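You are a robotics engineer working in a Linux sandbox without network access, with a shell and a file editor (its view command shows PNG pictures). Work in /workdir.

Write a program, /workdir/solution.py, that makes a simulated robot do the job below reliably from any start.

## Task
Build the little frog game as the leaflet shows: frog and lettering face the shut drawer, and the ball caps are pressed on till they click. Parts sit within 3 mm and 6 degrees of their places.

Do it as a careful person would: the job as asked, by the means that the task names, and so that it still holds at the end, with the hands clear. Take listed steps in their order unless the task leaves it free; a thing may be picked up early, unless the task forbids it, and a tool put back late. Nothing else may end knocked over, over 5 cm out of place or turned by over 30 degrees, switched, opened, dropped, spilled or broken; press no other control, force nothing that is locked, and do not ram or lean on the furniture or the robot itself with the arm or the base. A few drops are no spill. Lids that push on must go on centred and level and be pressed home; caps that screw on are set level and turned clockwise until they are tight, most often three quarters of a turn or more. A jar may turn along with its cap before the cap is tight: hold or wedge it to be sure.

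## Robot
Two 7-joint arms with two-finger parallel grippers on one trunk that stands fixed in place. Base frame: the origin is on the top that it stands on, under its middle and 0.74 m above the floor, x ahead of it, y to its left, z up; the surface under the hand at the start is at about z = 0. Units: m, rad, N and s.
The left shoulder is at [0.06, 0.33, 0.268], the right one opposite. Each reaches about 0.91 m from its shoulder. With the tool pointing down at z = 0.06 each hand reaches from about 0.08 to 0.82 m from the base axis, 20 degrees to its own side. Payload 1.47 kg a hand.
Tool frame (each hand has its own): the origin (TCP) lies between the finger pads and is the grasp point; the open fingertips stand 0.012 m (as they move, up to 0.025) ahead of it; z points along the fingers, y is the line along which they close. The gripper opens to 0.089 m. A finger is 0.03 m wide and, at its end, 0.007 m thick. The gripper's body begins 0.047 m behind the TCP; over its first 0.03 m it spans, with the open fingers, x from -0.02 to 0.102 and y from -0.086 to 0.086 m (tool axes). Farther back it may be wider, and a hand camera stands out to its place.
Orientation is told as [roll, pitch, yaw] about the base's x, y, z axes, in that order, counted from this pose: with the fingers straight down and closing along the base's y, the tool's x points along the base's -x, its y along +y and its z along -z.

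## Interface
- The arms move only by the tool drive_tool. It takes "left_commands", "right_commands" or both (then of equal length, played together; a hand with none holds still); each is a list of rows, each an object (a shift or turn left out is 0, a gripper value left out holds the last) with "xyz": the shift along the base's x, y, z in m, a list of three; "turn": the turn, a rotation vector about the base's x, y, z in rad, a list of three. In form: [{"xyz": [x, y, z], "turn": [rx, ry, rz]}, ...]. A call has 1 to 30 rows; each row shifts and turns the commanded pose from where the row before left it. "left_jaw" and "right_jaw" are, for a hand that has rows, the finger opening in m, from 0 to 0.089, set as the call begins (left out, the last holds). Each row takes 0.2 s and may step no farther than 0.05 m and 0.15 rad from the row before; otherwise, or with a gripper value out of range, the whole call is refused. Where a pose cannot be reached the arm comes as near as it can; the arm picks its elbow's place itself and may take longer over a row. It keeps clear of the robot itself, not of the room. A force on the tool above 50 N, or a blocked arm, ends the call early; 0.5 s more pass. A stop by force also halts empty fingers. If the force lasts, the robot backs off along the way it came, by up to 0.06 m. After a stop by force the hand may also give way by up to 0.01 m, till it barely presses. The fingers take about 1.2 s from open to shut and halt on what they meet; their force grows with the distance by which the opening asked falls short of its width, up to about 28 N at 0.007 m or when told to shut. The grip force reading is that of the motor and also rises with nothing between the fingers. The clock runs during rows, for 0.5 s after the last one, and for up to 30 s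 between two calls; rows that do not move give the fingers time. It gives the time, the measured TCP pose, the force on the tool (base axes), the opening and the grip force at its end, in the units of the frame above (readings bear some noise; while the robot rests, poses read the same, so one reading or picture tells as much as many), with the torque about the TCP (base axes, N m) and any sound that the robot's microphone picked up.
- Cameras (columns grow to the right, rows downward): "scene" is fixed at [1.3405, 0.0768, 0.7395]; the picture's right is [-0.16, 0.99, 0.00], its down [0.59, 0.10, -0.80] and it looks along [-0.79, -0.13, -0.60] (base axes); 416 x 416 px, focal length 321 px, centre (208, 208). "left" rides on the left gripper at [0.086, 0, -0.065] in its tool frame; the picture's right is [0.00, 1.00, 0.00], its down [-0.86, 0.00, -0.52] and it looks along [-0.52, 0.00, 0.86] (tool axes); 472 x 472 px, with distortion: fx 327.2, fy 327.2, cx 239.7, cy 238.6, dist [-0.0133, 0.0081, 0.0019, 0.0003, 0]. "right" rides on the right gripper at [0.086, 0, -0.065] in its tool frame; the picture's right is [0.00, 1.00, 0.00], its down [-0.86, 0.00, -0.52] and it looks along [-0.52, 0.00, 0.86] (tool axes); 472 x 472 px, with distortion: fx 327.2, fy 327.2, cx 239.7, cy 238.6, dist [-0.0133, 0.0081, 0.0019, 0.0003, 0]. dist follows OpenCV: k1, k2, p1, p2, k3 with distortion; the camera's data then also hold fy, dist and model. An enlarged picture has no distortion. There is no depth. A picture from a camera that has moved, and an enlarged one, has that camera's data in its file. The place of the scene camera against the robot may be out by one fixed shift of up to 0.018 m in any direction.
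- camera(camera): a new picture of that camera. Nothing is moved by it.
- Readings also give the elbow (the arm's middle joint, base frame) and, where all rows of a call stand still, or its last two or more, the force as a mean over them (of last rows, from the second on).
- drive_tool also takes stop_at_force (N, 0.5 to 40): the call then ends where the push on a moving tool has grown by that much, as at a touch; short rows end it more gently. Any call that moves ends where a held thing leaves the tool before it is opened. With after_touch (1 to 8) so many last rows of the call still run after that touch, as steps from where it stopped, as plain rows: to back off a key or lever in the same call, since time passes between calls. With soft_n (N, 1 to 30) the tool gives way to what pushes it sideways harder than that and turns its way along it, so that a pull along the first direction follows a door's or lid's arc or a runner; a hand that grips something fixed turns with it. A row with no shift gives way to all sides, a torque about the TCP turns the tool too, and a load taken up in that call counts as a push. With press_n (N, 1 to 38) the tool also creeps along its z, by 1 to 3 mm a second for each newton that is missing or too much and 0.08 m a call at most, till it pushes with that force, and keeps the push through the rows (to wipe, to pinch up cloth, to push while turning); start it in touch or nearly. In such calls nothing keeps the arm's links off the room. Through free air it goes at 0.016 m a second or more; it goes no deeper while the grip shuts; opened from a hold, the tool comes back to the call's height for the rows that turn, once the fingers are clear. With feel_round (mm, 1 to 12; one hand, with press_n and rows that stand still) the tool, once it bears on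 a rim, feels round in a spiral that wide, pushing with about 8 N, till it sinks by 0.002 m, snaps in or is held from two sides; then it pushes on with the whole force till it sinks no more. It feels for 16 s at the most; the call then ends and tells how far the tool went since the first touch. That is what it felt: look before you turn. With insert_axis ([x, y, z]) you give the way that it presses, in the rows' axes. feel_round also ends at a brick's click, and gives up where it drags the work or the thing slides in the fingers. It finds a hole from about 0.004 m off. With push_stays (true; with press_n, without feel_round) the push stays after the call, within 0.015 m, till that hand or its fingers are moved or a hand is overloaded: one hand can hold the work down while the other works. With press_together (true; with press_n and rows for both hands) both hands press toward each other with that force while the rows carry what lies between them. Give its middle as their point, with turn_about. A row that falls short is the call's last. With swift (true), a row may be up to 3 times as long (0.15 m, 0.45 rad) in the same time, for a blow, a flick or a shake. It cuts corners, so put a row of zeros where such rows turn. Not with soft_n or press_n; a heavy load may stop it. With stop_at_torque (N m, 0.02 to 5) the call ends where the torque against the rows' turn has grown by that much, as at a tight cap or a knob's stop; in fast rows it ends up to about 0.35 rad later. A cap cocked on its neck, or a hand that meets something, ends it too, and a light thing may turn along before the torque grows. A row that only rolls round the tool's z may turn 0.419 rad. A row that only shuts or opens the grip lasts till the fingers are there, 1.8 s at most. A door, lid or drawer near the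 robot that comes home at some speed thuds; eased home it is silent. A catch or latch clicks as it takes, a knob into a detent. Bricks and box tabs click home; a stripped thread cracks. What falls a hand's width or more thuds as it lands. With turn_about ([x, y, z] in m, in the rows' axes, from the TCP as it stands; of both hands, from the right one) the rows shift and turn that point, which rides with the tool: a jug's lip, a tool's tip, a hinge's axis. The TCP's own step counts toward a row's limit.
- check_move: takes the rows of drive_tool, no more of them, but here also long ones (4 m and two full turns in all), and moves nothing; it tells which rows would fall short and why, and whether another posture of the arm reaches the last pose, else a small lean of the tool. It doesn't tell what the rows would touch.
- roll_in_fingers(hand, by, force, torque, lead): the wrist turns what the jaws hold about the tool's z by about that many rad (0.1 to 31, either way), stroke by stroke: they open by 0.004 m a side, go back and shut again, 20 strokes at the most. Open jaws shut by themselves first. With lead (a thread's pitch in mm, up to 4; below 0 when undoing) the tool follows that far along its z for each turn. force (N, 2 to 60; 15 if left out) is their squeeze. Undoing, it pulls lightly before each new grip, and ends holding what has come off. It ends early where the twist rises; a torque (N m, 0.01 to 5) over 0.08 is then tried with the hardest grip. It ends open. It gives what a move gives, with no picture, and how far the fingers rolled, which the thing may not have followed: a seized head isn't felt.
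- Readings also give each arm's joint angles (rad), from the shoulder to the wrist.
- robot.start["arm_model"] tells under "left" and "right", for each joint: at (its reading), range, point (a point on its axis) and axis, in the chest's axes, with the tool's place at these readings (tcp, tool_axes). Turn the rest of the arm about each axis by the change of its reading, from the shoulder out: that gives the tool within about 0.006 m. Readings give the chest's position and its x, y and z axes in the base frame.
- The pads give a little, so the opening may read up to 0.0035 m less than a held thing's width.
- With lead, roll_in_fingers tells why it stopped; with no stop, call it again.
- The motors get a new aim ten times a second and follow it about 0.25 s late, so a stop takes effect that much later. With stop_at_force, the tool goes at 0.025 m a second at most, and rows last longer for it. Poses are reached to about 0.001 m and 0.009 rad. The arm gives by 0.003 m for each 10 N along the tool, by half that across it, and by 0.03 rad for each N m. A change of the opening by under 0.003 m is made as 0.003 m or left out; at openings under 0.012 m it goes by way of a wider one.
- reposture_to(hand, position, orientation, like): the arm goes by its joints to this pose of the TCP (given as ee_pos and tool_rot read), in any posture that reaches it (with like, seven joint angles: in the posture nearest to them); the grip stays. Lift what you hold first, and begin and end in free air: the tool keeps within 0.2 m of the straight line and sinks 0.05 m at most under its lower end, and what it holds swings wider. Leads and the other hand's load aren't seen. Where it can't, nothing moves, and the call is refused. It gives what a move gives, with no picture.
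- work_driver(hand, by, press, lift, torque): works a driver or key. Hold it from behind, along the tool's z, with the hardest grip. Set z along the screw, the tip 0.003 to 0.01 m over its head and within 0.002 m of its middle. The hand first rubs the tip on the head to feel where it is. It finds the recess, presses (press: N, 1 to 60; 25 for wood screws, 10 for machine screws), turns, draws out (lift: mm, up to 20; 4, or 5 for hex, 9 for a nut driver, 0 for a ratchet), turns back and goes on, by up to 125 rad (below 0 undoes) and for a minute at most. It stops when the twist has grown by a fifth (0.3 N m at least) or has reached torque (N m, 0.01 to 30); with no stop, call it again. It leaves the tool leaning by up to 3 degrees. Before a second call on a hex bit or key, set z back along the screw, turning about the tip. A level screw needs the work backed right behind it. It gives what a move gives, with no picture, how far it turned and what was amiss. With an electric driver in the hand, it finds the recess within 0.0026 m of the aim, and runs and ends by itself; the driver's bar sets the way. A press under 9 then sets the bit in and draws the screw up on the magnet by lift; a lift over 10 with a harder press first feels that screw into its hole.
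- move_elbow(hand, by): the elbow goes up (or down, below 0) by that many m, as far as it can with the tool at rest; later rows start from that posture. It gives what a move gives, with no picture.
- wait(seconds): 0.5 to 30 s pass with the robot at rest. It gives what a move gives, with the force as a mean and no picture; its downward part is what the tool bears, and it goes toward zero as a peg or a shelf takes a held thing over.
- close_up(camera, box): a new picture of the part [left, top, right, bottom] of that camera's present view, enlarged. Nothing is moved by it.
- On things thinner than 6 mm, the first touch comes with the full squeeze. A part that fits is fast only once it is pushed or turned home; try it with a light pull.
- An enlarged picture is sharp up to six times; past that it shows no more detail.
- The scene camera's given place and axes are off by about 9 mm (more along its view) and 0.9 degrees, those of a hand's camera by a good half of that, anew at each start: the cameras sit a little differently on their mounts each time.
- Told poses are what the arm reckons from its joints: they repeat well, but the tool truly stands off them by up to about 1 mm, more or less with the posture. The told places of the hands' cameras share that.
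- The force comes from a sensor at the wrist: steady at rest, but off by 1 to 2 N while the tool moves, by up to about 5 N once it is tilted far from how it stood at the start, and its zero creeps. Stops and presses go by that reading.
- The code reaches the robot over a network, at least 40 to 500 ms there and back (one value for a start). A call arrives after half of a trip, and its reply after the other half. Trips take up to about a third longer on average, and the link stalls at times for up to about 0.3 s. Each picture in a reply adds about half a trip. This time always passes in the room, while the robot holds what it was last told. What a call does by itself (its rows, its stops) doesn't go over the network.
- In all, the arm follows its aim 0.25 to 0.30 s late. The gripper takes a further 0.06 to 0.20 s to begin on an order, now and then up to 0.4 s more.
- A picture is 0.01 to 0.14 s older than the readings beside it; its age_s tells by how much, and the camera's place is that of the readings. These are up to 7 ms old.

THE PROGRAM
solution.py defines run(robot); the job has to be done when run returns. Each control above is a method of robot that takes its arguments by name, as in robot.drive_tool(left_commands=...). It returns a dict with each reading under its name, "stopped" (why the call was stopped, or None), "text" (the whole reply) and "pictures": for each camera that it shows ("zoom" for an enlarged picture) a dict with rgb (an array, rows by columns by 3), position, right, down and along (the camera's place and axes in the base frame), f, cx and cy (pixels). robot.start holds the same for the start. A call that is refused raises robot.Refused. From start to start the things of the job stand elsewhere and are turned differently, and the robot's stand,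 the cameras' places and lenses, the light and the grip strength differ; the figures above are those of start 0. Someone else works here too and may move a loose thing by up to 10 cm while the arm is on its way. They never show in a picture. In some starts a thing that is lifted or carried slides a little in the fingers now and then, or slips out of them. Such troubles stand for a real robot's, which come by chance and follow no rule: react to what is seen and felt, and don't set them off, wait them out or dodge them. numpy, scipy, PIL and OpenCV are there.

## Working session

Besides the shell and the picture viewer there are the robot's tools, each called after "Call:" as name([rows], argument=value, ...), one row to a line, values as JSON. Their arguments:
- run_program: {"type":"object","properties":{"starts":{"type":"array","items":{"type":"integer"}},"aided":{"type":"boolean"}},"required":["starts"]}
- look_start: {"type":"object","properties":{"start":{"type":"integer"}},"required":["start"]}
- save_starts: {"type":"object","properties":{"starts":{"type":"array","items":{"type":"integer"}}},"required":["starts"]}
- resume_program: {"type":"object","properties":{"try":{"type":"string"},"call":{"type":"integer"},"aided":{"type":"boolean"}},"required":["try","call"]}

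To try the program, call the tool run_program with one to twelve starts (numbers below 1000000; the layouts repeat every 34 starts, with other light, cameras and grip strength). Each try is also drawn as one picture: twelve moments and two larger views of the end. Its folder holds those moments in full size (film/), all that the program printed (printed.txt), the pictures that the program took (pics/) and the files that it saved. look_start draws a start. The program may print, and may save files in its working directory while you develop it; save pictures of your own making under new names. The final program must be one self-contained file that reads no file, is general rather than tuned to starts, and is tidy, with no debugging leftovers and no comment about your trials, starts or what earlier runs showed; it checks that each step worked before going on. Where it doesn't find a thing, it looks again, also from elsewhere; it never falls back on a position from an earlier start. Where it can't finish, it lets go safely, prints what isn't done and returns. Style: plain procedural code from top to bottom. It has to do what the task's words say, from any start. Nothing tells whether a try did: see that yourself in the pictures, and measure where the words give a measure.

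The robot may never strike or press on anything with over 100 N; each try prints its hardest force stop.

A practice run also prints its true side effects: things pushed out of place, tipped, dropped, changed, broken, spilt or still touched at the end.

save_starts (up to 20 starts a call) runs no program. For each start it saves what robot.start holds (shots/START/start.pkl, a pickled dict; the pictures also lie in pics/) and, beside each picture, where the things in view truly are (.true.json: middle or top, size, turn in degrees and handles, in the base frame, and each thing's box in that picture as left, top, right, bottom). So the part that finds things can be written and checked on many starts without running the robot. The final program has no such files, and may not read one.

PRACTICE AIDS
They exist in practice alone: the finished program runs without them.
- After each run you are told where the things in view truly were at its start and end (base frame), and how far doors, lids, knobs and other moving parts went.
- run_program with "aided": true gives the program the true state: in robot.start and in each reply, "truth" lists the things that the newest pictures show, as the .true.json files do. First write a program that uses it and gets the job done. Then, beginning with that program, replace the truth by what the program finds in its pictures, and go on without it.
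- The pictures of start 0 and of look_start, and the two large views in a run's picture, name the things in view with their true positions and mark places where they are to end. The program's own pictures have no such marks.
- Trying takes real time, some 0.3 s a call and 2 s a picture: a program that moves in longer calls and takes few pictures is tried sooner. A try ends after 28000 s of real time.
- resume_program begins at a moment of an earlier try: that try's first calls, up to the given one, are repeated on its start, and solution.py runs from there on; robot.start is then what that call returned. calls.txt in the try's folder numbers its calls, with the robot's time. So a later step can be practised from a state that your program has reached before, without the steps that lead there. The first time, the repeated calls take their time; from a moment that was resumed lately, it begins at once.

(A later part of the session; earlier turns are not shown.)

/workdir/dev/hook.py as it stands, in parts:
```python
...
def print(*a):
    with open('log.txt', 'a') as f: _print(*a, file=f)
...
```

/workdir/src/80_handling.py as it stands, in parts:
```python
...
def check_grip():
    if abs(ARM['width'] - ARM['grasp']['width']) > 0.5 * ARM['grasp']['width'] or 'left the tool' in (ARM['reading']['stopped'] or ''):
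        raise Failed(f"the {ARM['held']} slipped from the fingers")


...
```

```bash
cd /workdir && cat src/90_steps.py src/75_lane.py; cat dev/hook.py dev/full.py dev/build.py
```

```text
# ---------------------------------------------------------------- the steps of the leaflet

def check_case():
    """Measures the case anew from above."""
    for _ in visits(lookout(WORLD['case']['pose'][:3, 3], turn) for turn in (140, 220, 60)):
        if refit('case', [look()], BASE_TRIALS[2:]) and not confirm('case'):
            return calibrate_scene()
        find_again('case')
    raise Failed('the case could not be measured')


def walk_case(path):
    start = path[0]
    grasp = take('case', lambda: walking_grasp(path) if apart(WORLD['case'], body_of('case', start)) < 12 else None)
    if grasp:
        post = inv(grasp['hold'])[:3, 3]
        drive([pose @ inv(ARM['hold']) for pose in strokes_along(grasp['path'], post)], stop_at_force=22)
        let_go(grasp['jaw'])
    check_case()


def clear_lane():
    """Moves small parts and the case till the drawer has a free way in."""
    for _ in range(16):
        path, in_way = plan_lane()
        trace('lane', len(path), six(inv(path[0]) @ path[-1]), in_way)
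        if not in_way and len(path) == 1:
            return
        for name in in_way:
            move_aside(name, swept_area(path))
        if len(path) > 1:
            walk_case(path[:14])
        else:
            check_case()
    raise Failed('the way for the drawer could not be cleared')


def fetch(name):
    """Picks a part up so that it can go in; where no grasp allows that, it is first put down at a better place."""
    for _ in range(4):
        if name == 'drawer':
            clear_lane()
        if take(name, lambda: grasp_for(name, ways_in(name))):
            return lift()
        move_aside(name, corners_of(WORLD['case']))
    raise Failed(f'no grasp was found for the {name}')


def shut_drawer():
    """Eases the drawer shut, with the open fingers against its front on both sides of the knob."""
    def choose():
        way = [WORLD['drawer']['pose'], WORLD['case']['pose'] @ seats('drawer')[0]]
        return grasp_for('drawer', [(0, way)], pinches=PINCHES['knob'])

    grasp = approach('drawer', choose)
    if not grasp:
        raise Failed("the drawer's front is out of reach")
    shut = WORLD['case']['pose'] @ seats('drawer')[0]
    drive([shut @ shift(y=-6) @ inv(grasp['hold'])], 3, stop_at_force=5)
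    drive([shut @ shift(y=12) @ inv(grasp['hold'])], 1, stop_at_force=3)
    trace('shut', six(inv(shut) @ ARM['tool'] @ grasp['hold']))
    back = shift(*-15 * shut[:3, 1]) @ ARM['tool']
    drive([back, back @ shift(z=-STAND_OFF)], 15)
    WORLD['drawer'].update(seat=seats('drawer')[0], pose=shut)


def at_seat(name):
    """Whether a part, as last seen, is in its place in the case."""
    body, case = WORLD[name], WORLD['case']['pose']
    return any(norm(body['pose'][:3, 3] - (case @ seat)[:3, 3]) < 2.6 and norm(turn_between(body['pose'], case @ seat)) < 9 * DEG
               for seat in seats(name))


LEAST_SCORE = {'bridge': 0.28}  # seen from above, the glossy sides of a bridge look grey


def seen_near_seat(name, views, trials):
    """Corrects the pose of a part in the case; tells whether the views show it."""
    body = WORLD[name]
    found = best_fit(body, views, others_than(name), trials, WORLD['case']['pose'])
    trace('seat', name, len(views), found['score'], sum(m['total'] for m in found['matches']), six(inv(body['pose']) @ found['pose']))
    seen = found['score'] > LEAST_SCORE.get(body['kind'], 0.5)
    if seen:
        body.update(pose=found['pose'], seat=inv(WORLD['case']['pose']) @ found['pose'])
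    return seen


def check_seat(name, views):
    """Makes sure that a part sits in its place, with a closer look where the views leave a doubt."""
    body, planned = WORLD[name], WORLD[name]['seat']
    if seen_near_seat(name, views, SEAT_TRIALS[:1]) and at_seat(name):
        return
    trace('DOUBT', name)
    body.update(seat=planned, pose=WORLD['case']['pose'] @ planned)
    middle, radius = extent(body)
    views = close_views(middle, radius + 70)
    if not refit('case', views[:-1] or views):
        check_case()
    trials = SEAT_TRIALS + [(40, (2, 40, 0.5, 0.004, 0.004, 0.02))] * (name == 'drawer')
    if not seen_near_seat(name, views, trials):
        find_again(name)
    note_base(name)
    if not at_seat(name):
        raise Failed(f"the {name} isn't in its place")


def note_base(name):
    """Counts a part as being in the case, or not, by where it was last seen. A cap counts only once it was pressed on."""
    body = WORLD[name]
    seat = inv(WORLD['case']['pose']) @ body['pose']
    if name == 'drawer':
        inside = abs(seat[0, 3]) < 6 and -260 < seat[1, 3] < -100 and abs(yaw_of(seat)) < 0.1
    else:
        inside = at_seat(name) and (body['kind'] != 'cap' or body.get('pressed'))
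    body.update(base='case' if inside else None, seat=seat, pressed=inside)


def fit_part(name):
    """Does one step of the leaflet; after any mishap it takes stock and tries again."""
    body, trouble = WORLD[name], None
    for _ in range(12):
        try:
            if ARM['held']:
                free_hand()
            if body.get('lost'):
                find_again(name)
            if not body.get('base'):
                note_base(name)
            if body['base'] != 'case':
                fetch(name)
                put_in(name)
            if name == 'drawer' and not at_seat(name):
                shut_drawer()
            views = [look()]
            refit('case', views)
            return check_seat(name, views)
        except (Failed, ARM['robot'].Refused) as mishap:
            trace('TROUBLE', mishap)
            trouble = mishap
    raise Failed(trouble)


def inspect_game():
    """Looks the finished game over; gives the parts that aren't in their places."""
    views = close_views(*extent(WORLD['case']))
    refit('case', views[:-1] or views)
    amiss = []
    for name in PARTS:
        try:
            check_seat(name, views)
        except Failed:
            amiss.append(name)
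    return amiss


def clear_hand():
    """Lets go of anything that is still held, and takes the hand up and away."""
    for release in (free_hand, lay_anywhere):
        if ARM['held']:
            with contextlib.suppress(Failed, ARM['robot'].Refused):
                release()
    with contextlib.suppress(Failed, ARM['robot'].Refused):
        travel(raised(ARM['tool'], 300))


def run(robot):
    begin(robot)
    to_do = list(PARTS)
    try:
        survey()
        for _ in range(3):
            while to_do:
                fit_part(to_do[0])
                to_do.pop(0)
            to_do = inspect_game()
            if not to_do:
                break
    except (Failed, robot.Refused) as trouble:
        print(f'Stopped: {trouble}.')
    clear_hand()
    print('Not done: ' + ', '.join(to_do) + '.' if to_do else 'The game is built.')


# ---------------------------------------------------------------- making room for the drawer

def patch(xs, ys):
    """Points all over a level rectangle."""
    spans = [np.linspace(*ends, int(np.ptp(ends) / 22) + 2) for ends in (xs, ys)]
    return np.array(list(itertools.product(*spans, [0])))


FOOTPRINT = patch((-120, 120), (-110, 110))
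LANE = np.vstack([patch((-108, 108), (-326, -110)), patch((-11, 11), (-350, -326))])  # what the drawer sweeps on its way in


def gaps_to(names, area, offsets, yaws):
    """The gap between the named things and an area of the case, for each turn and each shift of the case."""
    cell, middle = 4.0, WORLD['case']['pose'][:2, 3]
    free = np.ones((320, 320), bool)
    for name in names:
        for piece in WORLD[name]['pieces']:
            ring = cv2.convexHull(np.round((carry(WORLD[name]['pose'], piece['corners'])[:, :2] - middle) / cell + 160).astype(np.int32))
            cv2.fillConvexPoly(free.view(np.uint8), ring, 0)
    distance = ndimage.distance_transform_edt(free).T * cell if not free.all() else np.full(free.shape, 999.0)
    cells = [np.round((offsets[..., None, :] + carry(flat(0, 0, yaw), area)[:, :2]) / cell + 160).astype(int) for yaw in yaws]
    return np.array([distance[each[..., 0], each[..., 1]].min(-1) for each in cells])


def cheapest_walks(weights):
    """Walks over a grid of turns and shifts from its middle: the cost of each cell, and the cell before it."""
    numbers = np.arange(weights.size).reshape(weights.shape)
    starts, ends, costs = [], [], []
    for step in set(itertools.product((-1, 0, 1), repeat=3)) - {(0, 0, 0)}:
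        here, there = (tuple(slice(max(0, -s * k), size - max(0, s * k)) for k, size in zip(step, weights.shape)) for s in (1, -1))
        starts.append(numbers[here].ravel())
        ends.append(numbers[there].ravel())
        costs.append(weights[there].ravel() * norm(np.multiply(step, (1.3, 1, 1))))
    graph = sparse.csr_matrix((np.concatenate(costs), (np.concatenate(starts), np.concatenate(ends))))
    return sparse.csgraph.dijkstra(graph, indices=weights.size // 2, return_predecessors=True)


def plan_lane():
    """Finds a pose of the case, its present one if that will do, at which the drawer can go in.

    Gives the case's poses on the way there, and the small parts that have to make room.
    """
    case = WORLD['case']['pose']
    small = [name for name in PARTS[1:] if not WORLD[name].get('base') and not WORLD[name].get('lost')]
    fixed = [name for name in WORLD if name not in PARTS + ['case']]
    offsets, yaws = level_grid((0, 0, 0), 180, 10)[..., :2], yaw_of(case) + np.arange(-36, 37) * 5 * DEG
    poses = lambda numbers: [flat(*case[:2, 3] + offsets[i, j], yaws[k]) for k, i, j in zip(*np.unravel_index(numbers, swept.shape))]
    swept, lane = gaps_to(fixed + ['drawer'], FOOTPRINT, offsets, yaws), gaps_to(fixed, LANE, offsets, yaws)
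    start = swept.size // 2
    weights = 1 + 3 * np.maximum(0, 3 - swept / 10) ** 2 + 1000 * (swept < min(16, swept.flat[start]))
    weights += 3 * (gaps_to(small, FOOTPRINT, offsets, yaws) < 20)
    costs, before = cheapest_walks(weights)
    costs = costs.reshape(swept.shape) + sum(15 * (gaps_to([name], LANE, offsets, yaws) < 12) for name in small)
    costs += np.maximum(0, 35 - lane) + np.maximum(0, 40 - swept) / 2
    for point, least, most in (((0, -240, 0), 280, 680), ((-110, 100, 0), 240, 690), ((110, 100, 0), 240, 690)):
        places = case[:2, 3] + offsets + np.array([carry(flat(0, 0, yaw), point)[:2] for yaw in yaws])[:, None, None]
        radius = norm(places - ARM['shoulder'][:2], axis=-1)
        costs += np.maximum(0, np.maximum(least + 30 - radius, radius - most + 30)) ** 2 / 40
    staying = costs.flat[start] - 60 if lane.flat[start] >= 8 else np.inf
    costs[lane < 20] = np.inf
    costs.flat[start] = staying
    choices, refused = pickable('drawer', WORLD['drawer']['pose'], obstacles('drawer')), []
    for goal in np.argsort(costs, axis=None)[:20000]:
        cell = np.array(np.unravel_index(goal, costs.shape))
        if costs.flat[goal] > 1000 or len(refused) > 40:
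            break
        if any(abs(cell - other).max() < 3 for other in refused):
            continue
        numbers = [goal]
        while numbers[0] != start:
            numbers.insert(0, before[numbers[0]])
        path = poses(numbers)
        area = spatial.cKDTree(swept_area(path)[:, :2])
        in_way = [name for name in small if area.query(corners_of(WORLD[name])[:, :2])[0].min() < (16 if goal == start else 26)]
        move_base('case', path[-1])
        grasp = best_pair(choices, ways_in('drawer'), obstacles('drawer', *in_way))
        move_base('case', case)
        if grasp and (goal == start or grasp['cost'] < 4):
            return path, in_way
        refused.append(cell)
    raise Failed('there is no room to slide the drawer in')


def swept_area(path):
    """Points all over where the case goes on its path, and the drawer after it."""
    return np.vstack([carry(pose, FOOTPRINT) for pose in path[1:]] + [carry(path[-1], LANE)])


def strokes_along(path, post):
    """Poses of the case along a path, shuffled to and fro in line with the post by which it is held.

    A grip on a post can't twist the heavy case while it stands, but it can while it slides.
    """
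    opposite, along, poses = -post * [1, 1, 0], unit(post * [1, 1, 0]), []
    for first, second in zip(path, path[1:]):
        turn = turn_between(first, second)[2]
        count = int(max(abs(turn) / (1.25 * DEG), norm(np.cross(carry(inv(first) @ second, opposite) - opposite, along)) / 2.5) + 0.99)
        for share in np.linspace(0, 1, max(count, 1) + 1)[1:]:
            pose = flat(*first[:2, 3] + share * (second - first)[:2, 3], yaw_of(first) + share * turn)
            poses.append(pose @ shift(*along * (6 if len(poses) % 2 else -6)))
    return poses + [path[-1]]


def walking_grasp(path):
    """The square grasp on a tall post that follows the most of the path, with that part of the path."""
    points, best = obstacles('case'), None
    for grasp in pickable('case', WORLD['case']['pose'], points):
        if grasp['hold'][2, 2] < -0.99 and min(abs(carry(grasp['hold'], pinch[0])[0]) for pinch in PINCHES['case']) < 1:
            tools = [pose @ inv(grasp['hold']) for pose in path]
            joints, room, chains = postures(tools)
            good = (room > 0.08) & (abs(np.diff(joints[:, 6], prepend=joints[0, 6])) < 1)
            good &= [gap_at(points, tool, chain, hand_boxes(grasp['jaw']), 20) > 15 for tool, chain in zip(tools, chains)]
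            count = np.argmin(np.r_[good, False])
            if count > 1 and (not best or (count, room[:count].min()) > best['worth']):
                best = dict(grasp, worth=(count, room[:count].min()), path=path[:count])
    return best
# ---- development hooks
import pickle as _pickle, time as _time, glob as _glob, traceback as _tb
np.set_printoptions(precision=1, suppress=True, linewidth=200)
_print = print
def print(*a):
    with open('log.txt', 'a') as f: _print(*a, file=f)
DEV = dict(calls=0, views=0, truth=None, quiet=False)
def six(T): return np.r_[T[:3,3], Rotation.from_matrix(T[:3,:3]).as_rotvec()/DEG]
_KIND={'game case':'case','score drawer':'drawer','frog':'frog','ball cap':'cap','mill wheel':'wheel','mill post':'post','bridge':'bridge','back board':'back','side board':'side','leaflet':'leaflet'}
def true_body(t):
    k=_KIND[t['name']];c=1000*np.array(t['centre']);T=flat(c[0],c[1],t['yaw']*DEG,c[2])
    if k=='leaflet': return body_of(k,flat(c[0],c[1],t['yaw']*DEG)@shift(0,-96.5,0))
    if k=='cap' and t['tilt']>45: T=T@spin(PI/2*Y_AXIS)
    co=corners_of(body_of(k,np.eye(4)));m=(co.min(0)+co.max(0))/2
    if k=='case': m[2]=88.5
    return body_of(k,T@shift(*-m))
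class _Proxy:
    def __init__(s, robot): s._r = robot; s.start = robot.start; s.Refused = robot.Refused
    def __getattr__(s, name):
        f = getattr(s._r, name)
        def call(**kw):
            DEV['calls'] += 1
            r = f(**kw)
            if r.get('truth'): DEV['truth'] = r['truth']
            if name in ('camera', 'close_up'): return r
            extra = [l for l in r['text'].split('\n') if l.split(':')[0] not in r and 'joints allow' not in l and l.strip()]
            opts = {k: (round(v, 4) if isinstance(v, float) else v) for k, v in kw.items() if 'commands' not in k and k not in ('position', 'orientation', 'like')}
            print('   #%d %.0fs %s' % (DEV['calls'], r['time_s'], name[:5]), len(kw.get('right_commands', [])), opts or '', 1000*np.array(r['right_ee_pos']), 'F', np.array(r['right_force']),
                  'w %.1f' % (1000*r['right_width']), 'j', np.array(r['right_joint angles'])[[2, 6]], (r['stopped'] or '')[:95], extra or '', 'HEARD ' + r['heard'] if r.get('heard') else '')
            return r
        return call
_look = look
def look(camera='right', middle=None, radius=None):
    DEV['truth'] = None
    v = _look(camera, middle, radius); DEV['views'] += 1; v['n'] = DEV['views']
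    _pickle.dump(dict(view={k: (x if k != 'rgb' else x.astype(np.float16)) for k, x in v.items() if k not in ('masks', 'screens')}, joints=ARM['reading']['right_joint angles'], tool=ARM['tool'], width=ARM['width'], truth=DEV['truth'], grey=dict(GREY), mount=dict(MOUNT),
        world={k: _lean(b) for k, b in WORLD.items()}, held=ARM['held'], hold=ARM['hold'], call=DEV['calls']), open('v_%03d.pkl' % DEV['views'], 'wb'))
    print('   #%d view %d %s' % (DEV['calls'], DEV['views'], camera))
    return v
def _lean(b): return {k: x for k, x in b.items() if k not in ('matches', 'pieces')}
def save_state(tag, **more):
    print('=== STATE', tag, 'call', DEV['calls'])
    arm = {k: x for k, x in ARM.items() if k not in ('robot', 'reading')}
    _pickle.dump(dict(arm=arm, world={k: _lean(b) for k, b in WORLD.items()}, mount=MOUNT, grey=GREY, dev=dict(DEV), more=more), open('s_%s.pkl' % tag, 'wb'))
def load_state(robot, run, tag):
    a = str(run).split('.')
    s = _pickle.load(open(_glob.glob('/workdir/runs/%03d_start%s/s_%s.pkl' % (int(a[0]), a[1] if len(a) > 1 else '*', tag))[0], 'rb'))
    ARM.update(s['arm'], robot=robot); ARM.setdefault('heard', ''); ARM.setdefault('used', []); MOUNT.update(s['mount']); GREY.update(s['grey']); DEV.update(s['dev'])
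    WORLD.clear(); WORLD.update({k: dict(b, pieces=PIECES[b['kind']]) for k, b in s['world'].items()})
    if 'offset' not in ARM:
        lens = frame(ARM['lens'][:3, :3], LENS_PLACE); ARM.update(lens=lens, offset=(told_eye(ARM['start']['pictures']['right']) @ inv(lens) - forward([ARM['start']['arm_model']['right']['at']])[0][0])[:3, 3])
    if robot is not None: note(robot.start)
    return s['more']
def trace(*a): print('  *', *[round(float(x), 2) if isinstance(x, float) else x for x in a])
def truth(kind):
    look()
    return [(np.array(t['centre'])*1000, t['yaw'], t.get('tilt')) for t in DEV['truth'] or [] if _KIND[t['name']] == kind]
def load_view(robot, run, tag, n):
    load_state(robot, run, tag); a = str(run).split('.')
    d = _pickle.load(open('/workdir/runs/%03d_start%s/v_%03d.pkl' % (int(a[0]), a[1], n), 'rb'))
    WORLD.clear(); WORLD.update({k: dict(b, pieces=PIECES[b['kind']]) for k, b in d['world'].items()})
    ARM.update(held=d['held'], hold=d['hold']); DEV.update(calls=d['call'], views=n)
    if d['held']: ARM.update(grasp=dict(hold=d['hold'], width=d['width'], jaw=d['width'] + 14, cost=0), origin=dict(WORLD[d['held']]))
_fit_part, _run, _find_again, _examine = fit_part, run, find_again, examine
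def fit_part(name):
    save_state(name.replace(' ', ''))
    try: _fit_part(name)
    except Failed as e:
        trace('GAVE UP', name, e, truth(WORLD[name]['kind'])); _print('gave up', name); raise
def run(robot):
    try: _run(_Proxy(robot))
    except Exception: print(_tb.format_exc()); _print('EXC', _tb.format_exc()[-200:])
    print('=== END')
def find_again(name):
    trace('AGAIN', name); save_state('again%d' % DEV['calls']); old = WORLD[name]['pose']; _find_again(name); trace('AGAIN found', name, six(WORLD[name]['pose']), 'moved', WORLD[name]['pose'][:2, 3] - old[:2, 3])
def examine(name, spot):
    b = _examine(name, spot); trace('AGAIN examined', spot, b['merit'], b['score']); return b
import glob,sys
s=''.join(open(f).read() for f in sorted(glob.glob('/workdir/src/[0-9]*.py')))
for f in sys.argv[1:]: s+='\n\n'+open('/workdir/dev/'+f+'.py').read()
compile(s,'solution.py','exec');open('/workdir/solution.py','w').write(s);print(len(s.split('\n')),'lines')
```

```bash
cd /workdir && cat dev/sum.py; cat dev/lg.sh; ls runs | wc -l; for d in runs/02[5-9]_* runs/03*; do if [ -f $d/log.txt ]; then n=$(grep -c "=== STATE cap2" $d/log.txt); s=$(grep -E "slipped|isn't seen in the hand" $d/log.txt | sed 's/  \* TROUBLE the //; s/ from the fingers//' | tr '\n' ';'); l=$(grep -c "left the tool" $d/log.txt); echo "$(basename $d) $n $l $s"; fi; done 2>/dev/null | awk '$2>0 || NF>3 || $3>0'
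```

```text
import sys,glob,re
# sum.py RUN[.START]: the troubles of runs
for a in sys.argv[1:]:
    p=a.split('.')
    for d in sorted(glob.glob('/workdir/runs/%03d_start%s'%(int(p[0]),p[1] if len(p)>1 else '*')),key=lambda d:int(d.split('start')[1])):
        L=open(d+'/log.txt').read().split('\n');print('#####',d.split('/')[-1]);part='';call=''
        for l in L:
            m=re.match(r'\s+#(\d+)',l);call=m.group(1) if m else call
            if l.startswith('=== STATE') and 'again' not in l: part=l.split()[2]
            if re.search(r'TROUBLE|GAVE UP|Error|Failed|left the tool|\* lane|AGAIN|RETRY|blocked|HEARD (?!snap)',l) or re.match(r'  \* seated \S+( \d)? (?!None)[a-z]',l): print(' ',part,'#'+call,l.strip()[:200])
#!/bin/bash
# lg.sh RUN.START from to : log lines between two calls, shortened
d=$(ls -d /workdir/runs/$(printf %03d ${1%.*})_start${1#*.})
awk -v a=$2 -v b=$3 '{ if (match($0,/^ +#[0-9]+/)) { n=substr($1,2)+0 } if (n>=a && n<=b) print }' $d/log.txt | grep -v "^ *#[0-9]* [0-9]*s drive 1  \[" | sed "s/'stop_at_force'/sf/; s/'right_jaw'/jaw/; s/ (right hand)//; s/the force on the tool changed.*/FORCE/; s/; the commanded.*//; s/  */ /g; s/\[ /[/g" | grep -v "${4:-ZZZZ}" | cut -c1-170
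72
025_start8 0 3 
026_start8 0 1 
027_start0 1 0 
027_start1 1 0 
027_start10 1 0 
027_start11 1 0 
027_start12 1 0 
027_start2 1 0 
027_start3 1 4 
027_start4 1 3 bridge 1 slipped;
027_start5 1 4 
027_start6 1 0 
027_start7 1 2 
027_start9 1 0 
033_start3 2 4 cap 1 slipped;
033_start7 1 4 
034_start13 1 2 cap 2 slipped;
034_start14 1 2 
034_start16 1 1 
034_start17 1 0 
034_start18 1 0 cap 2 slipped;
034_start19 1 2 
034_start20 1 1 
034_start21 1 0 
036_start56 1 0 
036_start57 1 0 
036_start58 1 1 drawer slipped;
036_start59 1 2 
036_start60 1 0 
036_start61 0 4 
036_start62 0 2 
036_start63 1 0 
036_start64 1 0 
036_start65 1 0 
036_start66 1 0 
036_start67 1 0 
```

```bash
cd /workdir && cat dev/off.py dev/cover.py dev/views.py
```

```text
"""offline helpers: exec src into this namespace"""
import glob,pickle,sys,time,json
for _f in sorted(glob.glob('/workdir/src/[0-9]*.py')): exec(compile(open(_f).read(),_f,'exec'))
np.set_printoptions(precision=2,suppress=True,linewidth=170)
def kload(run,tag):
    P=pickle.load(open(glob.glob(f'/workdir/runs/{run}*/k_{tag}.pkl')[0],'rb'));h=P['hand'];r=P['reading']
    hh=h if h!='scene' else 'right'
    T=frame(Rotation.from_euler('xyz',r[hh+'_tool_rot']).as_matrix()@np.diag([-1.,1,-1]),1000*np.array(r[hh+'_ee_pos']))
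    if h not in GREY: GREY[h]=table_grey(pickle.load(open('/workdir/shots/0/start.pkl','rb'))['pictures'][h]);MOUNT.setdefault(h,np.eye(4))
    return view_of(P,h,hand_body(T,r[hh+'_width']*1000))
def draw(view,bodies,others=[],size=520,txt='',found=True):
    k=size/view['size'];im=cv2.resize((255*(view['rgb'][:,:,::-1]/255)**.75).astype(np.uint8),(size,size),interpolation=cv2.INTER_CUBIC)
    for b in bodies:
        p,n,c=outline(dict(view,screens=[s for s in view['screens'] if 'kind' not in s]),b,[o for o in others+bodies if o is not b])
        for q in (project(view,carry(b['pose'],p))+.5)*k-.5: cv2.circle(im,tuple((q*16).astype(int)),20,(255,0,255),-1,cv2.LINE_AA,4)
        for m in b.get('matches',[]):
            if m['view'] is view and found:
                for q in (m['pixels']+.5)*k-.5: cv2.circle(im,tuple((q*16).astype(int)),12,(255,255,0),-1,cv2.LINE_AA,4)
    cv2.putText(im,txt,(4,14),0,.5,(0,255,255),1);return im
def sheet(ims,cols,f='/tmp/a.png'):
    h=max(i.shape[0] for i in ims);w=max(i.shape[1] for i in ims)
    ims=[np.pad(i,((0,h-i.shape[0]),(0,w-i.shape[1]),(0,0))) for i in ims]
    while len(ims)%cols: ims.append(np.zeros_like(ims[0]))
    cv2.imwrite(f,np.vstack([np.hstack(ims[i:i+cols]) for i in range(0,len(ims),cols)]))
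def six(T): return np.r_[T[:3,3],Rotation.from_matrix(T[:3,:3]).as_rotvec()/DEG]
def ortho(view,T,lim,px=520,grid=5):
    """view re-projected on the x-y plane of T"""
    a0,a1,b0,b1=lim;s=max(a1-a0,b1-b0)/px
    A,B=np.meshgrid(np.arange(a0,a1,s),np.arange(b1,b0,-s))
    im=sample(view['rgb'],project(view,carry(T,np.dstack([A,B,0*A]))))[:,:,::-1]
    im=(255*(im/255.)**.6).astype(np.uint8).copy();o=im.copy()
    for k in np.arange(np.ceil(a0/grid)*grid,a1,grid):
        x=int(round((k-a0)/s));cv2.line(o,(x,0),(x,9999),(255,255,0),1);[cv2.putText(i,'%g'%k,(x+2,12),0,0.38,(255,0,255),1) for i in(im,o)]
    for k in np.arange(np.ceil(b0/grid)*grid,b1,grid):
        y=int(round((b1-k)/s));cv2.line(o,(0,y),(9999,y),(255,255,0),1);[cv2.putText(i,'%g'%k,(2,y-2),0,0.38,(255,0,255),1) for i in(im,o)]
    return cv2.addWeighted(im,0.75,o,0.25,0)
XZ=spin(PI/2*X_AXIS); YZ=spin(PI/2*Z_AXIS)@XZ
def rundir(run):
    a=str(run).split('.');return glob.glob('/workdir/runs/%03d_start%s'%(int(a[0]),a[1] if len(a)>1 else '*'))[0]
def startof(run): return int(rundir(run).split('start')[1])
class FakeRobot:
    def __init__(s,n): s.start=pickle.load(open(f'/workdir/shots/{n}/start.pkl','rb'))
KIND={'game case':'case','score drawer':'drawer','frog':'frog','ball cap':'cap','mill wheel':'wheel','mill post':'post','bridge':'bridge','back board':'back','side board':'side','leaflet':'leaflet'}
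def true_body(t):
    k=KIND[t['name']];c=1000*np.array(t['centre']);T=flat(c[0],c[1],t['yaw']*DEG,c[2])
    if k=='leaflet': return body_of(k,flat(c[0],c[1],t['yaw']*DEG)@shift(0,-96.5,0))
    if k=='cap' and t['tilt']>45: T=T@spin(PI/2*Y_AXIS)
    co=corners_of(body_of(k,np.eye(4)));m=(co.min(0)+co.max(0))/2
    if k=='case': m[2]=88.5
    return body_of(k,T@shift(*-m))
def truth_of(n):
    return [true_body(t) for t in json.load(open(f'/workdir/shots/{n%34}/pics/000_scene.true.json'))['things']]
def vload(run,n,state=False):
    d=pickle.load(open(rundir(run)+f'/v_{n:03d}.pkl','rb'));v=d['view'];v['rgb']=v['rgb'].astype(np.float32)
    GREY.update(d['grey'])
    if state:
        MOUNT.update(d['mount']);WORLD.clear();WORLD.update({k:body_of(*b) if type(b) is tuple else dict(b,pieces=PIECES[b['kind']]) for k,b in d['world'].items()});ARM.update(held=d['held'],hold=d['hold'],tool=d['tool'],width=d['width'])
    v['masks']=colour_masks(np.log(v['rgb']+4)-GREY[v['camera']]);v['screens']=[hand_body(d['tool'],d['width'])];v['d']=d
    if v['camera']=='scene' and 'joints' in d:
        if 'start' not in ARM: ARM['start']=FakeRobot(0).start
        v['screens'].append(arm_body(forward([d['joints']])[2][0],d['tool']))
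    if d['held']: v['screens'].append(body_of(d['held'].split()[0],d['tool']@d['hold']))
    return v
def sload(run,tag):
    s=pickle.load(open(rundir(run)+f'/s_{tag}.pkl','rb'))
    ARM.update(s['arm']);MOUNT.update(s['mount']);GREY.update(s['grey']);WORLD.clear();WORLD.update({k:dict(b,pieces=PIECES[b['kind']]) for k,b in s['world'].items()});return s['more']
def nviews(run): return len(glob.glob(rundir(run)+'/v_*.pkl'))
SYM={'cap':360,'wheel':180,'post':180,'bridge':180}
def errs(tr):
    o=[]
    for k,b in WORLD.items():
        c=[t for t in tr if t['kind']==b['kind']]
        if not c: continue
        t=min(c,key=lambda t:norm(extent(t)[0]-extent(b)[0]));d=norm(extent(t)[0]-extent(b)[0])
        ax=2 if b['kind']=='cap' else 0
        a=(np.arctan2(*b['pose'][1::-1,ax])-np.arctan2(*t['pose'][1::-1,ax]))/DEG;m=SYM.get(b['kind'],360);a=(a+m/2)%m-m/2
        o.append('%s %.0f/%.0f'%(k,d,a)+('(%.2f)'%b['merit'] if 'merit' in b else '')+(' !!!' if d>8 or abs(a)>12 else ''))
    return '  '.join(o)+' missing %s'%[p for p in PARTS if p not in WORLD]
def world_from_truth(n):
    begin(FakeRobot(n))
    for b in truth_of(n):
        k=b['kind'];name=k if k in('case','leaflet') else new_name(k)
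        if k=='cap': b['pose']=b['pose']@spin(PI*Z_AXIS) if b['pose'][2,0]<0 else b['pose']
        if k in('cap','wheel','frog','drawer'): b['pose'][2,3]-=corners_of(b)[:,2].min()
        WORLD[name]=b
    WORLD['board rack']=body_of('board rack',WORLD['back']['pose']@inv(SLOTS['board rack'][0][1]))
    WORLD['peg rack']=body_of('peg rack',WORLD['post 1']['pose']@inv(SLOTS['peg rack'][0][1]))
exec(open('/workdir/dev/off.py').read())
def stable(kind):
    ps=PIECES[kind];vol=np.array([spatial.ConvexHull(p['corners']).volume for p in ps]);c=sum(v*p['middle'] for v,p in zip(vol,ps))/vol.sum()
    pts=corners_of(body_of(kind,np.eye(4)));h=spatial.ConvexHull(pts);out=[]
    for s,e in zip(h.simplices,h.equations):
        d=-(e[:3]@c+e[3]);q=c+d*e[:3];A=np.vstack([pts[s].T,np.ones(3)]);w=np.linalg.lstsq(A,np.r_[q,1],rcond=None)[0]
        if w.min()>-1e-6 and all(-e[:3]@o[0]<.97 for o in out): out.append((-e[:3],d))
    return out
if __name__=='__main__' and len(sys.argv)==1:
    for k in ('frog','bridge','post','wheel'): print(k,[(u.round(2).tolist(),round(d,1)) for u,d in stable(k)])
else:
  rng=np.random.default_rng(int(sys.argv[3]) if len(sys.argv)>3 else 0)
  name=sys.argv[1].replace('_',' ');kind=name.split()[0]
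  ups={'cap':[X_AXIS],'post':[X_AXIS,Y_AXIS],'bridge':[Y_AXIS],'wheel':[Z_AXIS]}.get(kind) or [u for u,d in stable(kind) if u[2]<.95]
  for it in range(int(sys.argv[2])):
    n=int(rng.integers(34));world_from_truth(n)
    for k,b in list(WORLD.items()):
        if b['kind'] in('post','bridge','back','side'):
            r='peg rack' if b['kind'] in('post','bridge') else 'board rack';st=inv(WORLD[r]['pose'])@b['pose'];b.update(base=r,seat=st,rack=r,slot=st)
    try: f=f'/tmp/lane{n}.pkl';path,inway=pickle.load(open(f,'rb'))
    except Exception: path,inway=plan_lane();pickle.dump((path,inway),open(f,'wb'))
    for k in inway:
        if k!=name: WORLD[k]['lost']=True
    for k in PARTS[:PARTS.index(name)]: WORLD[k].update(base='case',seat=seats(k)[0],lost=False)
    move_base('case',path[-1]);a=WORLD[name]['pose'][:3,3];b=(path[-1]@seats(name)[0])[:3,3];WORLD[name]['base']=None
    pts=obstacles(name);tree=spatial.cKDTree(pts)
    while 1:
        p=a+(b-a)*rng.uniform(0,1)+rng.normal(0,50,3);p[2]=0;up=ups[rng.integers(len(ups))];lv=levels(p,ground_for(name))
        pose=flat(p[0],p[1],rng.uniform(0,7),lv)@resting(kind,up);sk=carry(pose,SKINS[kind])
        if lv<60 and tree.query(sk[sk[:,2]>lv+4])[0].min()>3 and np.ptp(levels(sk,ground_for(name)))<1: break
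    gap=spatial.cKDTree(pts[pts[:,2]>lv+3]).query(sk)[0].min()
    WORLD[name]['pose']=pose;t=time.time();ch=pickable(name,pose,pts);g=best_pair(ch,ways_in(name),pts);res='direct %.1f w%g'%(g['cost'],g['width']) if g else None
    if not g:
        g=rack_pair(name,ch);res='rack %.1f w%g'%(g['cost'],g['width']) if g else None
    if not g:
        q=place_aside(name,ch,corners_of(WORLD['case']));res='NONE' if q is None else 'aside up %s then %s'%(q[2,:3].round(1),bool(grasp_for(name,ways_in(name),q)))
    print(n,name,'up',up.round(1),'lv %.0f gap %.0f r %.0f n %d'%(lv,gap,norm(p[:2]-ARM['shoulder'][:2]),len(ch)),res,'%.0fs'%(time.time()-t),flush=True)
exec(open('/workdir/dev/off.py').read())
# views.py RUN cols size n n n ... (a-b ranges) : saved views with the world model of that moment drawn if size ends in m
run=sys.argv[1];cols=int(sys.argv[2]);model=sys.argv[3].endswith('m');size=int(sys.argv[3].rstrip('m'));ns=[]
for a in sys.argv[4:]: ns+=list(range(int(a.split('-')[0]),int(a.split('-')[-1])+1))
ims=[]
for n in ns:
    v=vload(run,n,True);bs=[]
    if model:
        bs=[b for k,b in WORLD.items() if k!=ARM['held'] and k!='robot']
        if ARM['held']: bs.append(dict(WORLD[ARM['held']],pose=ARM['tool']@ARM['hold']))
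    ims.append(draw(v,bs,size=size,txt='%d #%d'%(n,v['d']['call'])))
sheet(ims,cols)
```

```bash
cd /workdir && python - <<'E'
import glob,re
for d in sorted(glob.glob('runs/02[5-9]_*')+glob.glob('runs/03*')):
    try: L=open(d+'/log.txt').read().split('\n')
    except: continue
    part='';tg=None;out=[]
    for l in L:
        if l.startswith('=== STATE') and 'again' not in l: part=l.split()[2]
        m=re.match(r'\s+#(\d+) (\d+)s',l)
        if m and "'right_jaw': 0.0}" in l: tg=int(m.group(2))
        if m and 'left the tool' in l: out.append('%s#%s z%s'%(part,m.group(1),re.search(r'\[ *\S+ +\S+ +(\S+)\]',l).group(1)))
    if out: print(d[5:],out)
E
grep -h "left the tool" runs/036_start6[12]/log.txt | cut -c1-260
```

```text
025_start8 ['frog#62 z-0.5']
026_start8 ['#58 z143.3']
027_start3 ['cap1#269 z259.5', 'cap1#293 z273.3']
027_start4 ['bridge1#114 z95.9', 'cap1#446 z52.5']
027_start5 ['post1#149 z-0.2', 'cap2#338 z248.6']
027_start7 ['cap2#315 z258.5']
033_start3 ['drawer#82 z159.6', 'cap1#321 z56.8', 'cap2#363 z250.2']
033_start7 ['cap2#480 z247.8', 'cap2#506 z202.5']
034_start13 ['cap2#403 z249.2']
034_start14 ['cap1#301 z91.8']
034_start16 ['drawer#85 z163.1']
034_start19 ['drawer#66 z84.9']
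034_start20 ['drawer#62 z0.2']
036_start58 ['drawer#37 z61.2']
036_start59 ['cap2#326 z218.3']
036_start61 ['bridge1#100 z161.4', 'post1#255 z146.6']
036_start62 ['side2#234 z279.5']
   #100 244s drive 12  [358.8 160.  161.4] F [ 0.3 -0.2 -0.3] w 0.0 j [0.1 0.3] stopped in row 5 (right hand): the held thing left the tool; the commanded pose is now the meas  
  * TROUBLE the hand was stopped in row 5 (right hand): the held thing left the tool; the commanded pose is now the measured one
   #255 813s drive 20  [443.   65.3 146.6] F [ 0.5  0.2 -0.2] w 0.0 j [-0.1  0.6] stopped in row 9 (right hand): the held thing left the tool; the commanded pose is now the meas  
  * TROUBLE the hand was stopped in row 9 (right hand): the held thing left the tool; the commanded pose is now the measured one
   #234 613s drive 14  [349.9  71.8 279.5] F [-0.1  0.4 -0.1] w 0.0 j [ 0.2 -1.7] stopped in row 10 (right hand): the held thing left the tool; the commanded pose is now the mea  HEARD thud
  * TROUBLE the hand was stopped in row 10 (right hand): the held thing left the tool; the commanded pose is now the measured one
```

```bash
cd /workdir && dev/lg.sh 36.61 250 420 "drive|move_" | head -90; python dev/views.py 36.61 4 380m 71-82
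```

```text
 #250 view 70 right
 * refit peg rack right 0.93 138 [-0.1 -0.8 -0.4 0. 0. -0. ]
 * confirm post 1 0.93 [0.1 -0.5 -0.1 0.1 -0. 0.1]
 #251 805s drive 3 {sf: 5} [367.6 162.7 56.9] F [0.2 0. 0.1] w 25.6 j [0. 0.2] 
 #252 807s drive 2 {jaw: 0.0} [367.5 162.6 56.8] F [0.3 0.2 0.2] w 11.9 j [0. 0.2] 
 #254 810s drive 1 {sf: 15} [367.8 162.9 82. ] F [0.3 0.2 -0.3] w 11.9 j [0. 0.2] 
 #255 813s drive 20 [443. 65.3 146.6] F [0.5 0.2 -0.2] w 0.0 j [-0.1 0.6] stopped in row 9: the held thing left the tool
 * TROUBLE the hand was stopped in row 9: the held thing left the tool
 #256 814s drive 2 {jaw: 0.0} [442.7 65.3 146.5] F [0.3 0. -0.3] w 0.0 j [-0.1 0.6] 
 * AGAIN post 1
=== STATE again257 call 257
 #258 817s drive 6 {jaw: 0.089} [531. 43.5 310.6] F [0.4 0.3 -0.4] w 88.6 j [-0.2 0.9] 
 #259 view 71 right
 #260 view 72 scene
 #261 820s drive 9 {jaw: 0.089} [333.5 -34.6 309.5] F [0.2 0. -0.1] w 88.6 j [-0.1 1.9] 
 #262 view 73 right
 #263 825s drive 16 {jaw: 0.089} [338.9 120.9 309.3] F [0.2 0. -0.5] w 88.6 j [-0.2 -0. ] 
 #264 view 74 right
 #265 829s drive 16 {jaw: 0.089} [201.5 47.3 309.4] F [0.3 0.1 0. ] w 88.6 j [-0. -1.9] 
 #266 view 75 right
 #267 view 76 scene
 * AGAIN examined [290. 45. 6.] 0.33 0.35
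 #268 835s drive 17 {jaw: 0.089} [418.5 151.3 309.4] F [0.1 0.3 0. ] w 88.6 j [-0.2 -1. ] 
 #269 view 77 right
 #270 view 78 scene
 #271 842s drive 24 {jaw: 0.089} [422.8 -14.1 309.8] F [0.2 0.4 -0.3] w 88.6 j [-0.5 1.9] 
 #272 view 79 right
 #273 846s drive 17 {jaw: 0.089} [449.6 139.2 309.1] F [0.2 0.1 -0.3] w 88.6 j [-0.2 -0.1] 
 #274 view 80 right
 #275 851s drive 17 {jaw: 0.089} [302.2 82.9 309.8] F [0.1 0. -0.4] w 88.6 j [0.1 -1.9] 
 #276 view 81 right
 #277 view 82 scene
 * AGAIN examined [390. 70. 6.] 0.52 0.24
 #278 860s drive 30 {jaw: 0.089} [416.5 -7. 309.2] F [0.3 0.3 -0.3] w 88.6 j [-0. 1.7] 
 #279 862s drive 6 {jaw: 0.089} [438.1 -23.1 309.8] F [0.1 0.2 -0.1] w 88.6 j [-0. 2.3] 
 #280 view 83 right
 #281 864s drive 4 {jaw: 0.089} [377.4 -65. 309.2] F [0.2 0.2 -0.3] w 88.6 j [-0. 1.9] 
 #282 view 84 right
 #283 868s drive 16 {jaw: 0.089} [403.4 89.2 309.2] F [0.3 0.1 0. ] w 88.6 j [0.1 0. ] 
 #284 view 85 right
 #285 872s drive 16 {jaw: 0.089} [257.5 32.8 309.9] F [0.4 0.2 -0.2] w 88.6 j [0.1 -1.9] 
 #286 view 86 right
 #287 view 87 scene
 * AGAIN examined [345. 20. 6.] 0.53 0.26
 #288 881s drive 27 {jaw: 0.089} [579. -375.4 398.3] F [-0.1 0.2 -0.1] w 88.6 j [-0.4 -1.2] 
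 #289 view 88 right
 #290 886s drive 18 {jaw: 0.089} [474.7 19.4 310.4] F [0.2 0.5 -0.1] w 88.6 j [-0.3 1.9] 
 #291 view 89 right
 #292 890s drive 17 {jaw: 0.089} [486.1 148.8 310.9] F [0. 0.1 -0.2] w 88.6 j [0. 0.] 
 #293 view 90 right
 #294 895s drive 17 {jaw: 0.089} [359.4 123.1 310.4] F [0.6 0.6 -0.1] w 88.6 j [0.3 -1.9] 
 #295 view 91 right
 #296 view 92 scene
 * AGAIN examined [445. 105. 6.] 0.48 0.18
 #297 902s drive 22 {jaw: 0.089} [447.7 -226.9 401.4] F [0.1 0.4 0. ] w 88.6 j [-0. -0.7] 
 #298 view 93 right
 #299 908s drive 23 {jaw: 0.089} [570.8 -190.6 310.5] F [-0.2 0.4 0. ] w 88.6 j [0. 2.] 
 #300 view 94 right
 #301 913s drive 17 {jaw: 0.089} [650.1 -69.8 310.3] F [0.2 0.3 -0.2] w 88.6 j [0.3 0.1] 
 #302 view 95 right
 #303 917s drive 17 {jaw: 0.089} [508.8 -47.5 310.6] F [0.5 -0.2 -0.1] w 88.6 j [0.6 -1.9] 
 #304 view 96 right
 #305 view 97 scene
 * AGAIN examined [580. -100. 6.] 0.48 0.38
 #306 922s drive 6 {jaw: 0.089} [582.3 -191.4 399.9] F [0. 0.1 0. ] w 88.6 j [0.6 -2.5] 
 #307 923s move_ 0 {'hand': 'right', 'by': 0.3} [582.5 -190.9 399.5] F [0.1 0.3 -0.3] w 88.6 j [0.6 -2.5] 
 #308 view 98 right
 #309 931s drive 30 {jaw: 0.089} [347.4 -76. 327.4] F [0.4 0.1 0. ] w 88.6 j [0.7 0.7] 
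 #310 933s drive 8 {jaw: 0.089} [287.5 -76.8 310. ] F [0.3 0.1 -0.2] w 88.6 j [0.7 1.4] 
 #311 935s move_ 0 {'hand': 'right', 'by': 0.3} [287.8 -76.8 309.8] F [0.1 0.3 -0.1] w 88.6 j [0.2 1.8] 
 #312 view 99 right
 #313 939s drive 16 {jaw: 0.089} [283.9 78.4 309.5] F [0.2 0. -0.4] w 88.6 j [0.2 -0. ] 
 #314 view 100 right
 #315 944s drive 16 {jaw: 0.089} [151.6 -3.3 309.4] F [0.3 0.2 -0.1] w 88.6 j [0.1 -1.9] 
 #316 view 101 right
 #317 view 102 scene
 * AGAIN examined [240. 0. 6.] 0.27 0.31
 #318 952s drive 28 {jaw: 0.089} [370.6 36.7 400.2] F [0. 0.3 0.2] w 88.6 j [0.3 1.4] 
 #319 view 103 right
 #320 956s drive 8 {jaw: 0.089} [97.9 18.7 309.7] F [0.2 0.2 0.1] w 88.6 j [0.4 1.7] 
 #321 957s move_ 0 {'hand': 'right', 'by': 0.3} [98.3 19. 309.8] F [0.1 0.3 -0.1] w 88.6 j [0.2 1.8] 
 #322 view 104 right
 #323 962s drive 16 {jaw: 0.089} [6. 143.8 326.6] F [0.1 0.2 -0.4] w 88.6 j [0.3 -0. ] 
 #324 963s drive 1 {sf: 10, jaw: 0.089} [5.3 143.8 310.5] F [-0.2 0.1 0.1] w 88.6 j [0.3 -0. ] 
 #325 view 105 right
 #326 view 106 scene
 * AGAIN examined [15. 55. 6.] 0.58 0.41
 #327 973s drive 30 {jaw: 0.089} [128.5 101.5 381.7] F [0. 0.1 -0.3] w 88.6 j [0.1 1.8] 
 #328 976s drive 11 {jaw: 0.089} [173.8 86.4 401.3] F [0.1 0.5 -0.2] w 88.6 j [0.1 2.4] 
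 #329 view 107 right
```

View /tmp/a.png

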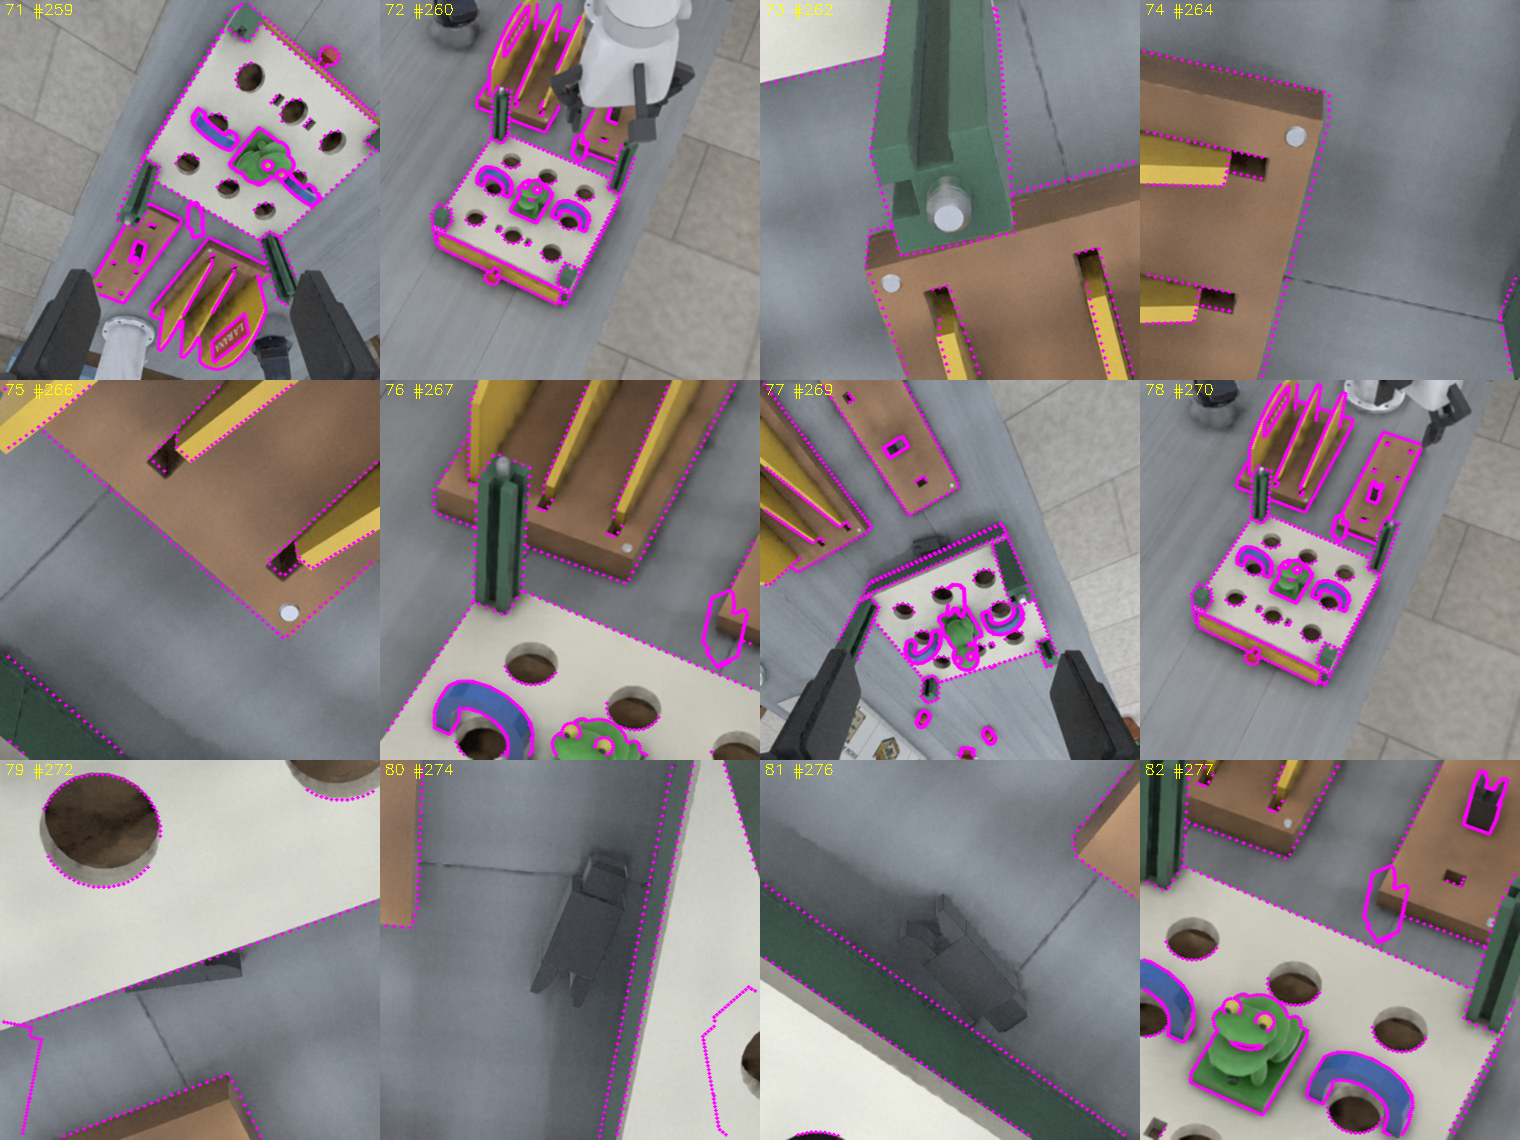

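```bash
cd /workdir && cat > dev/build.py <<'E'
import glob,sys,re
s=''.join(open(f).read() for f in sorted(glob.glob('/workdir/src/[0-9]*.py')))
if len(sys.argv)==1: s=re.sub(r'(?m)^ +trace\(.*\n','',s)
for f in sys.argv[1:]: s+='\n\n'+open('/workdir/dev/'+f+'.py').read()
compile(s,'solution.py','exec');open('/workdir/solution.py','w').write(s);print(len(s.split('\n')),'lines')
E
python dev/build.py; grep -n "trace\|six(" solution.py
```

```text
1985 lines
```

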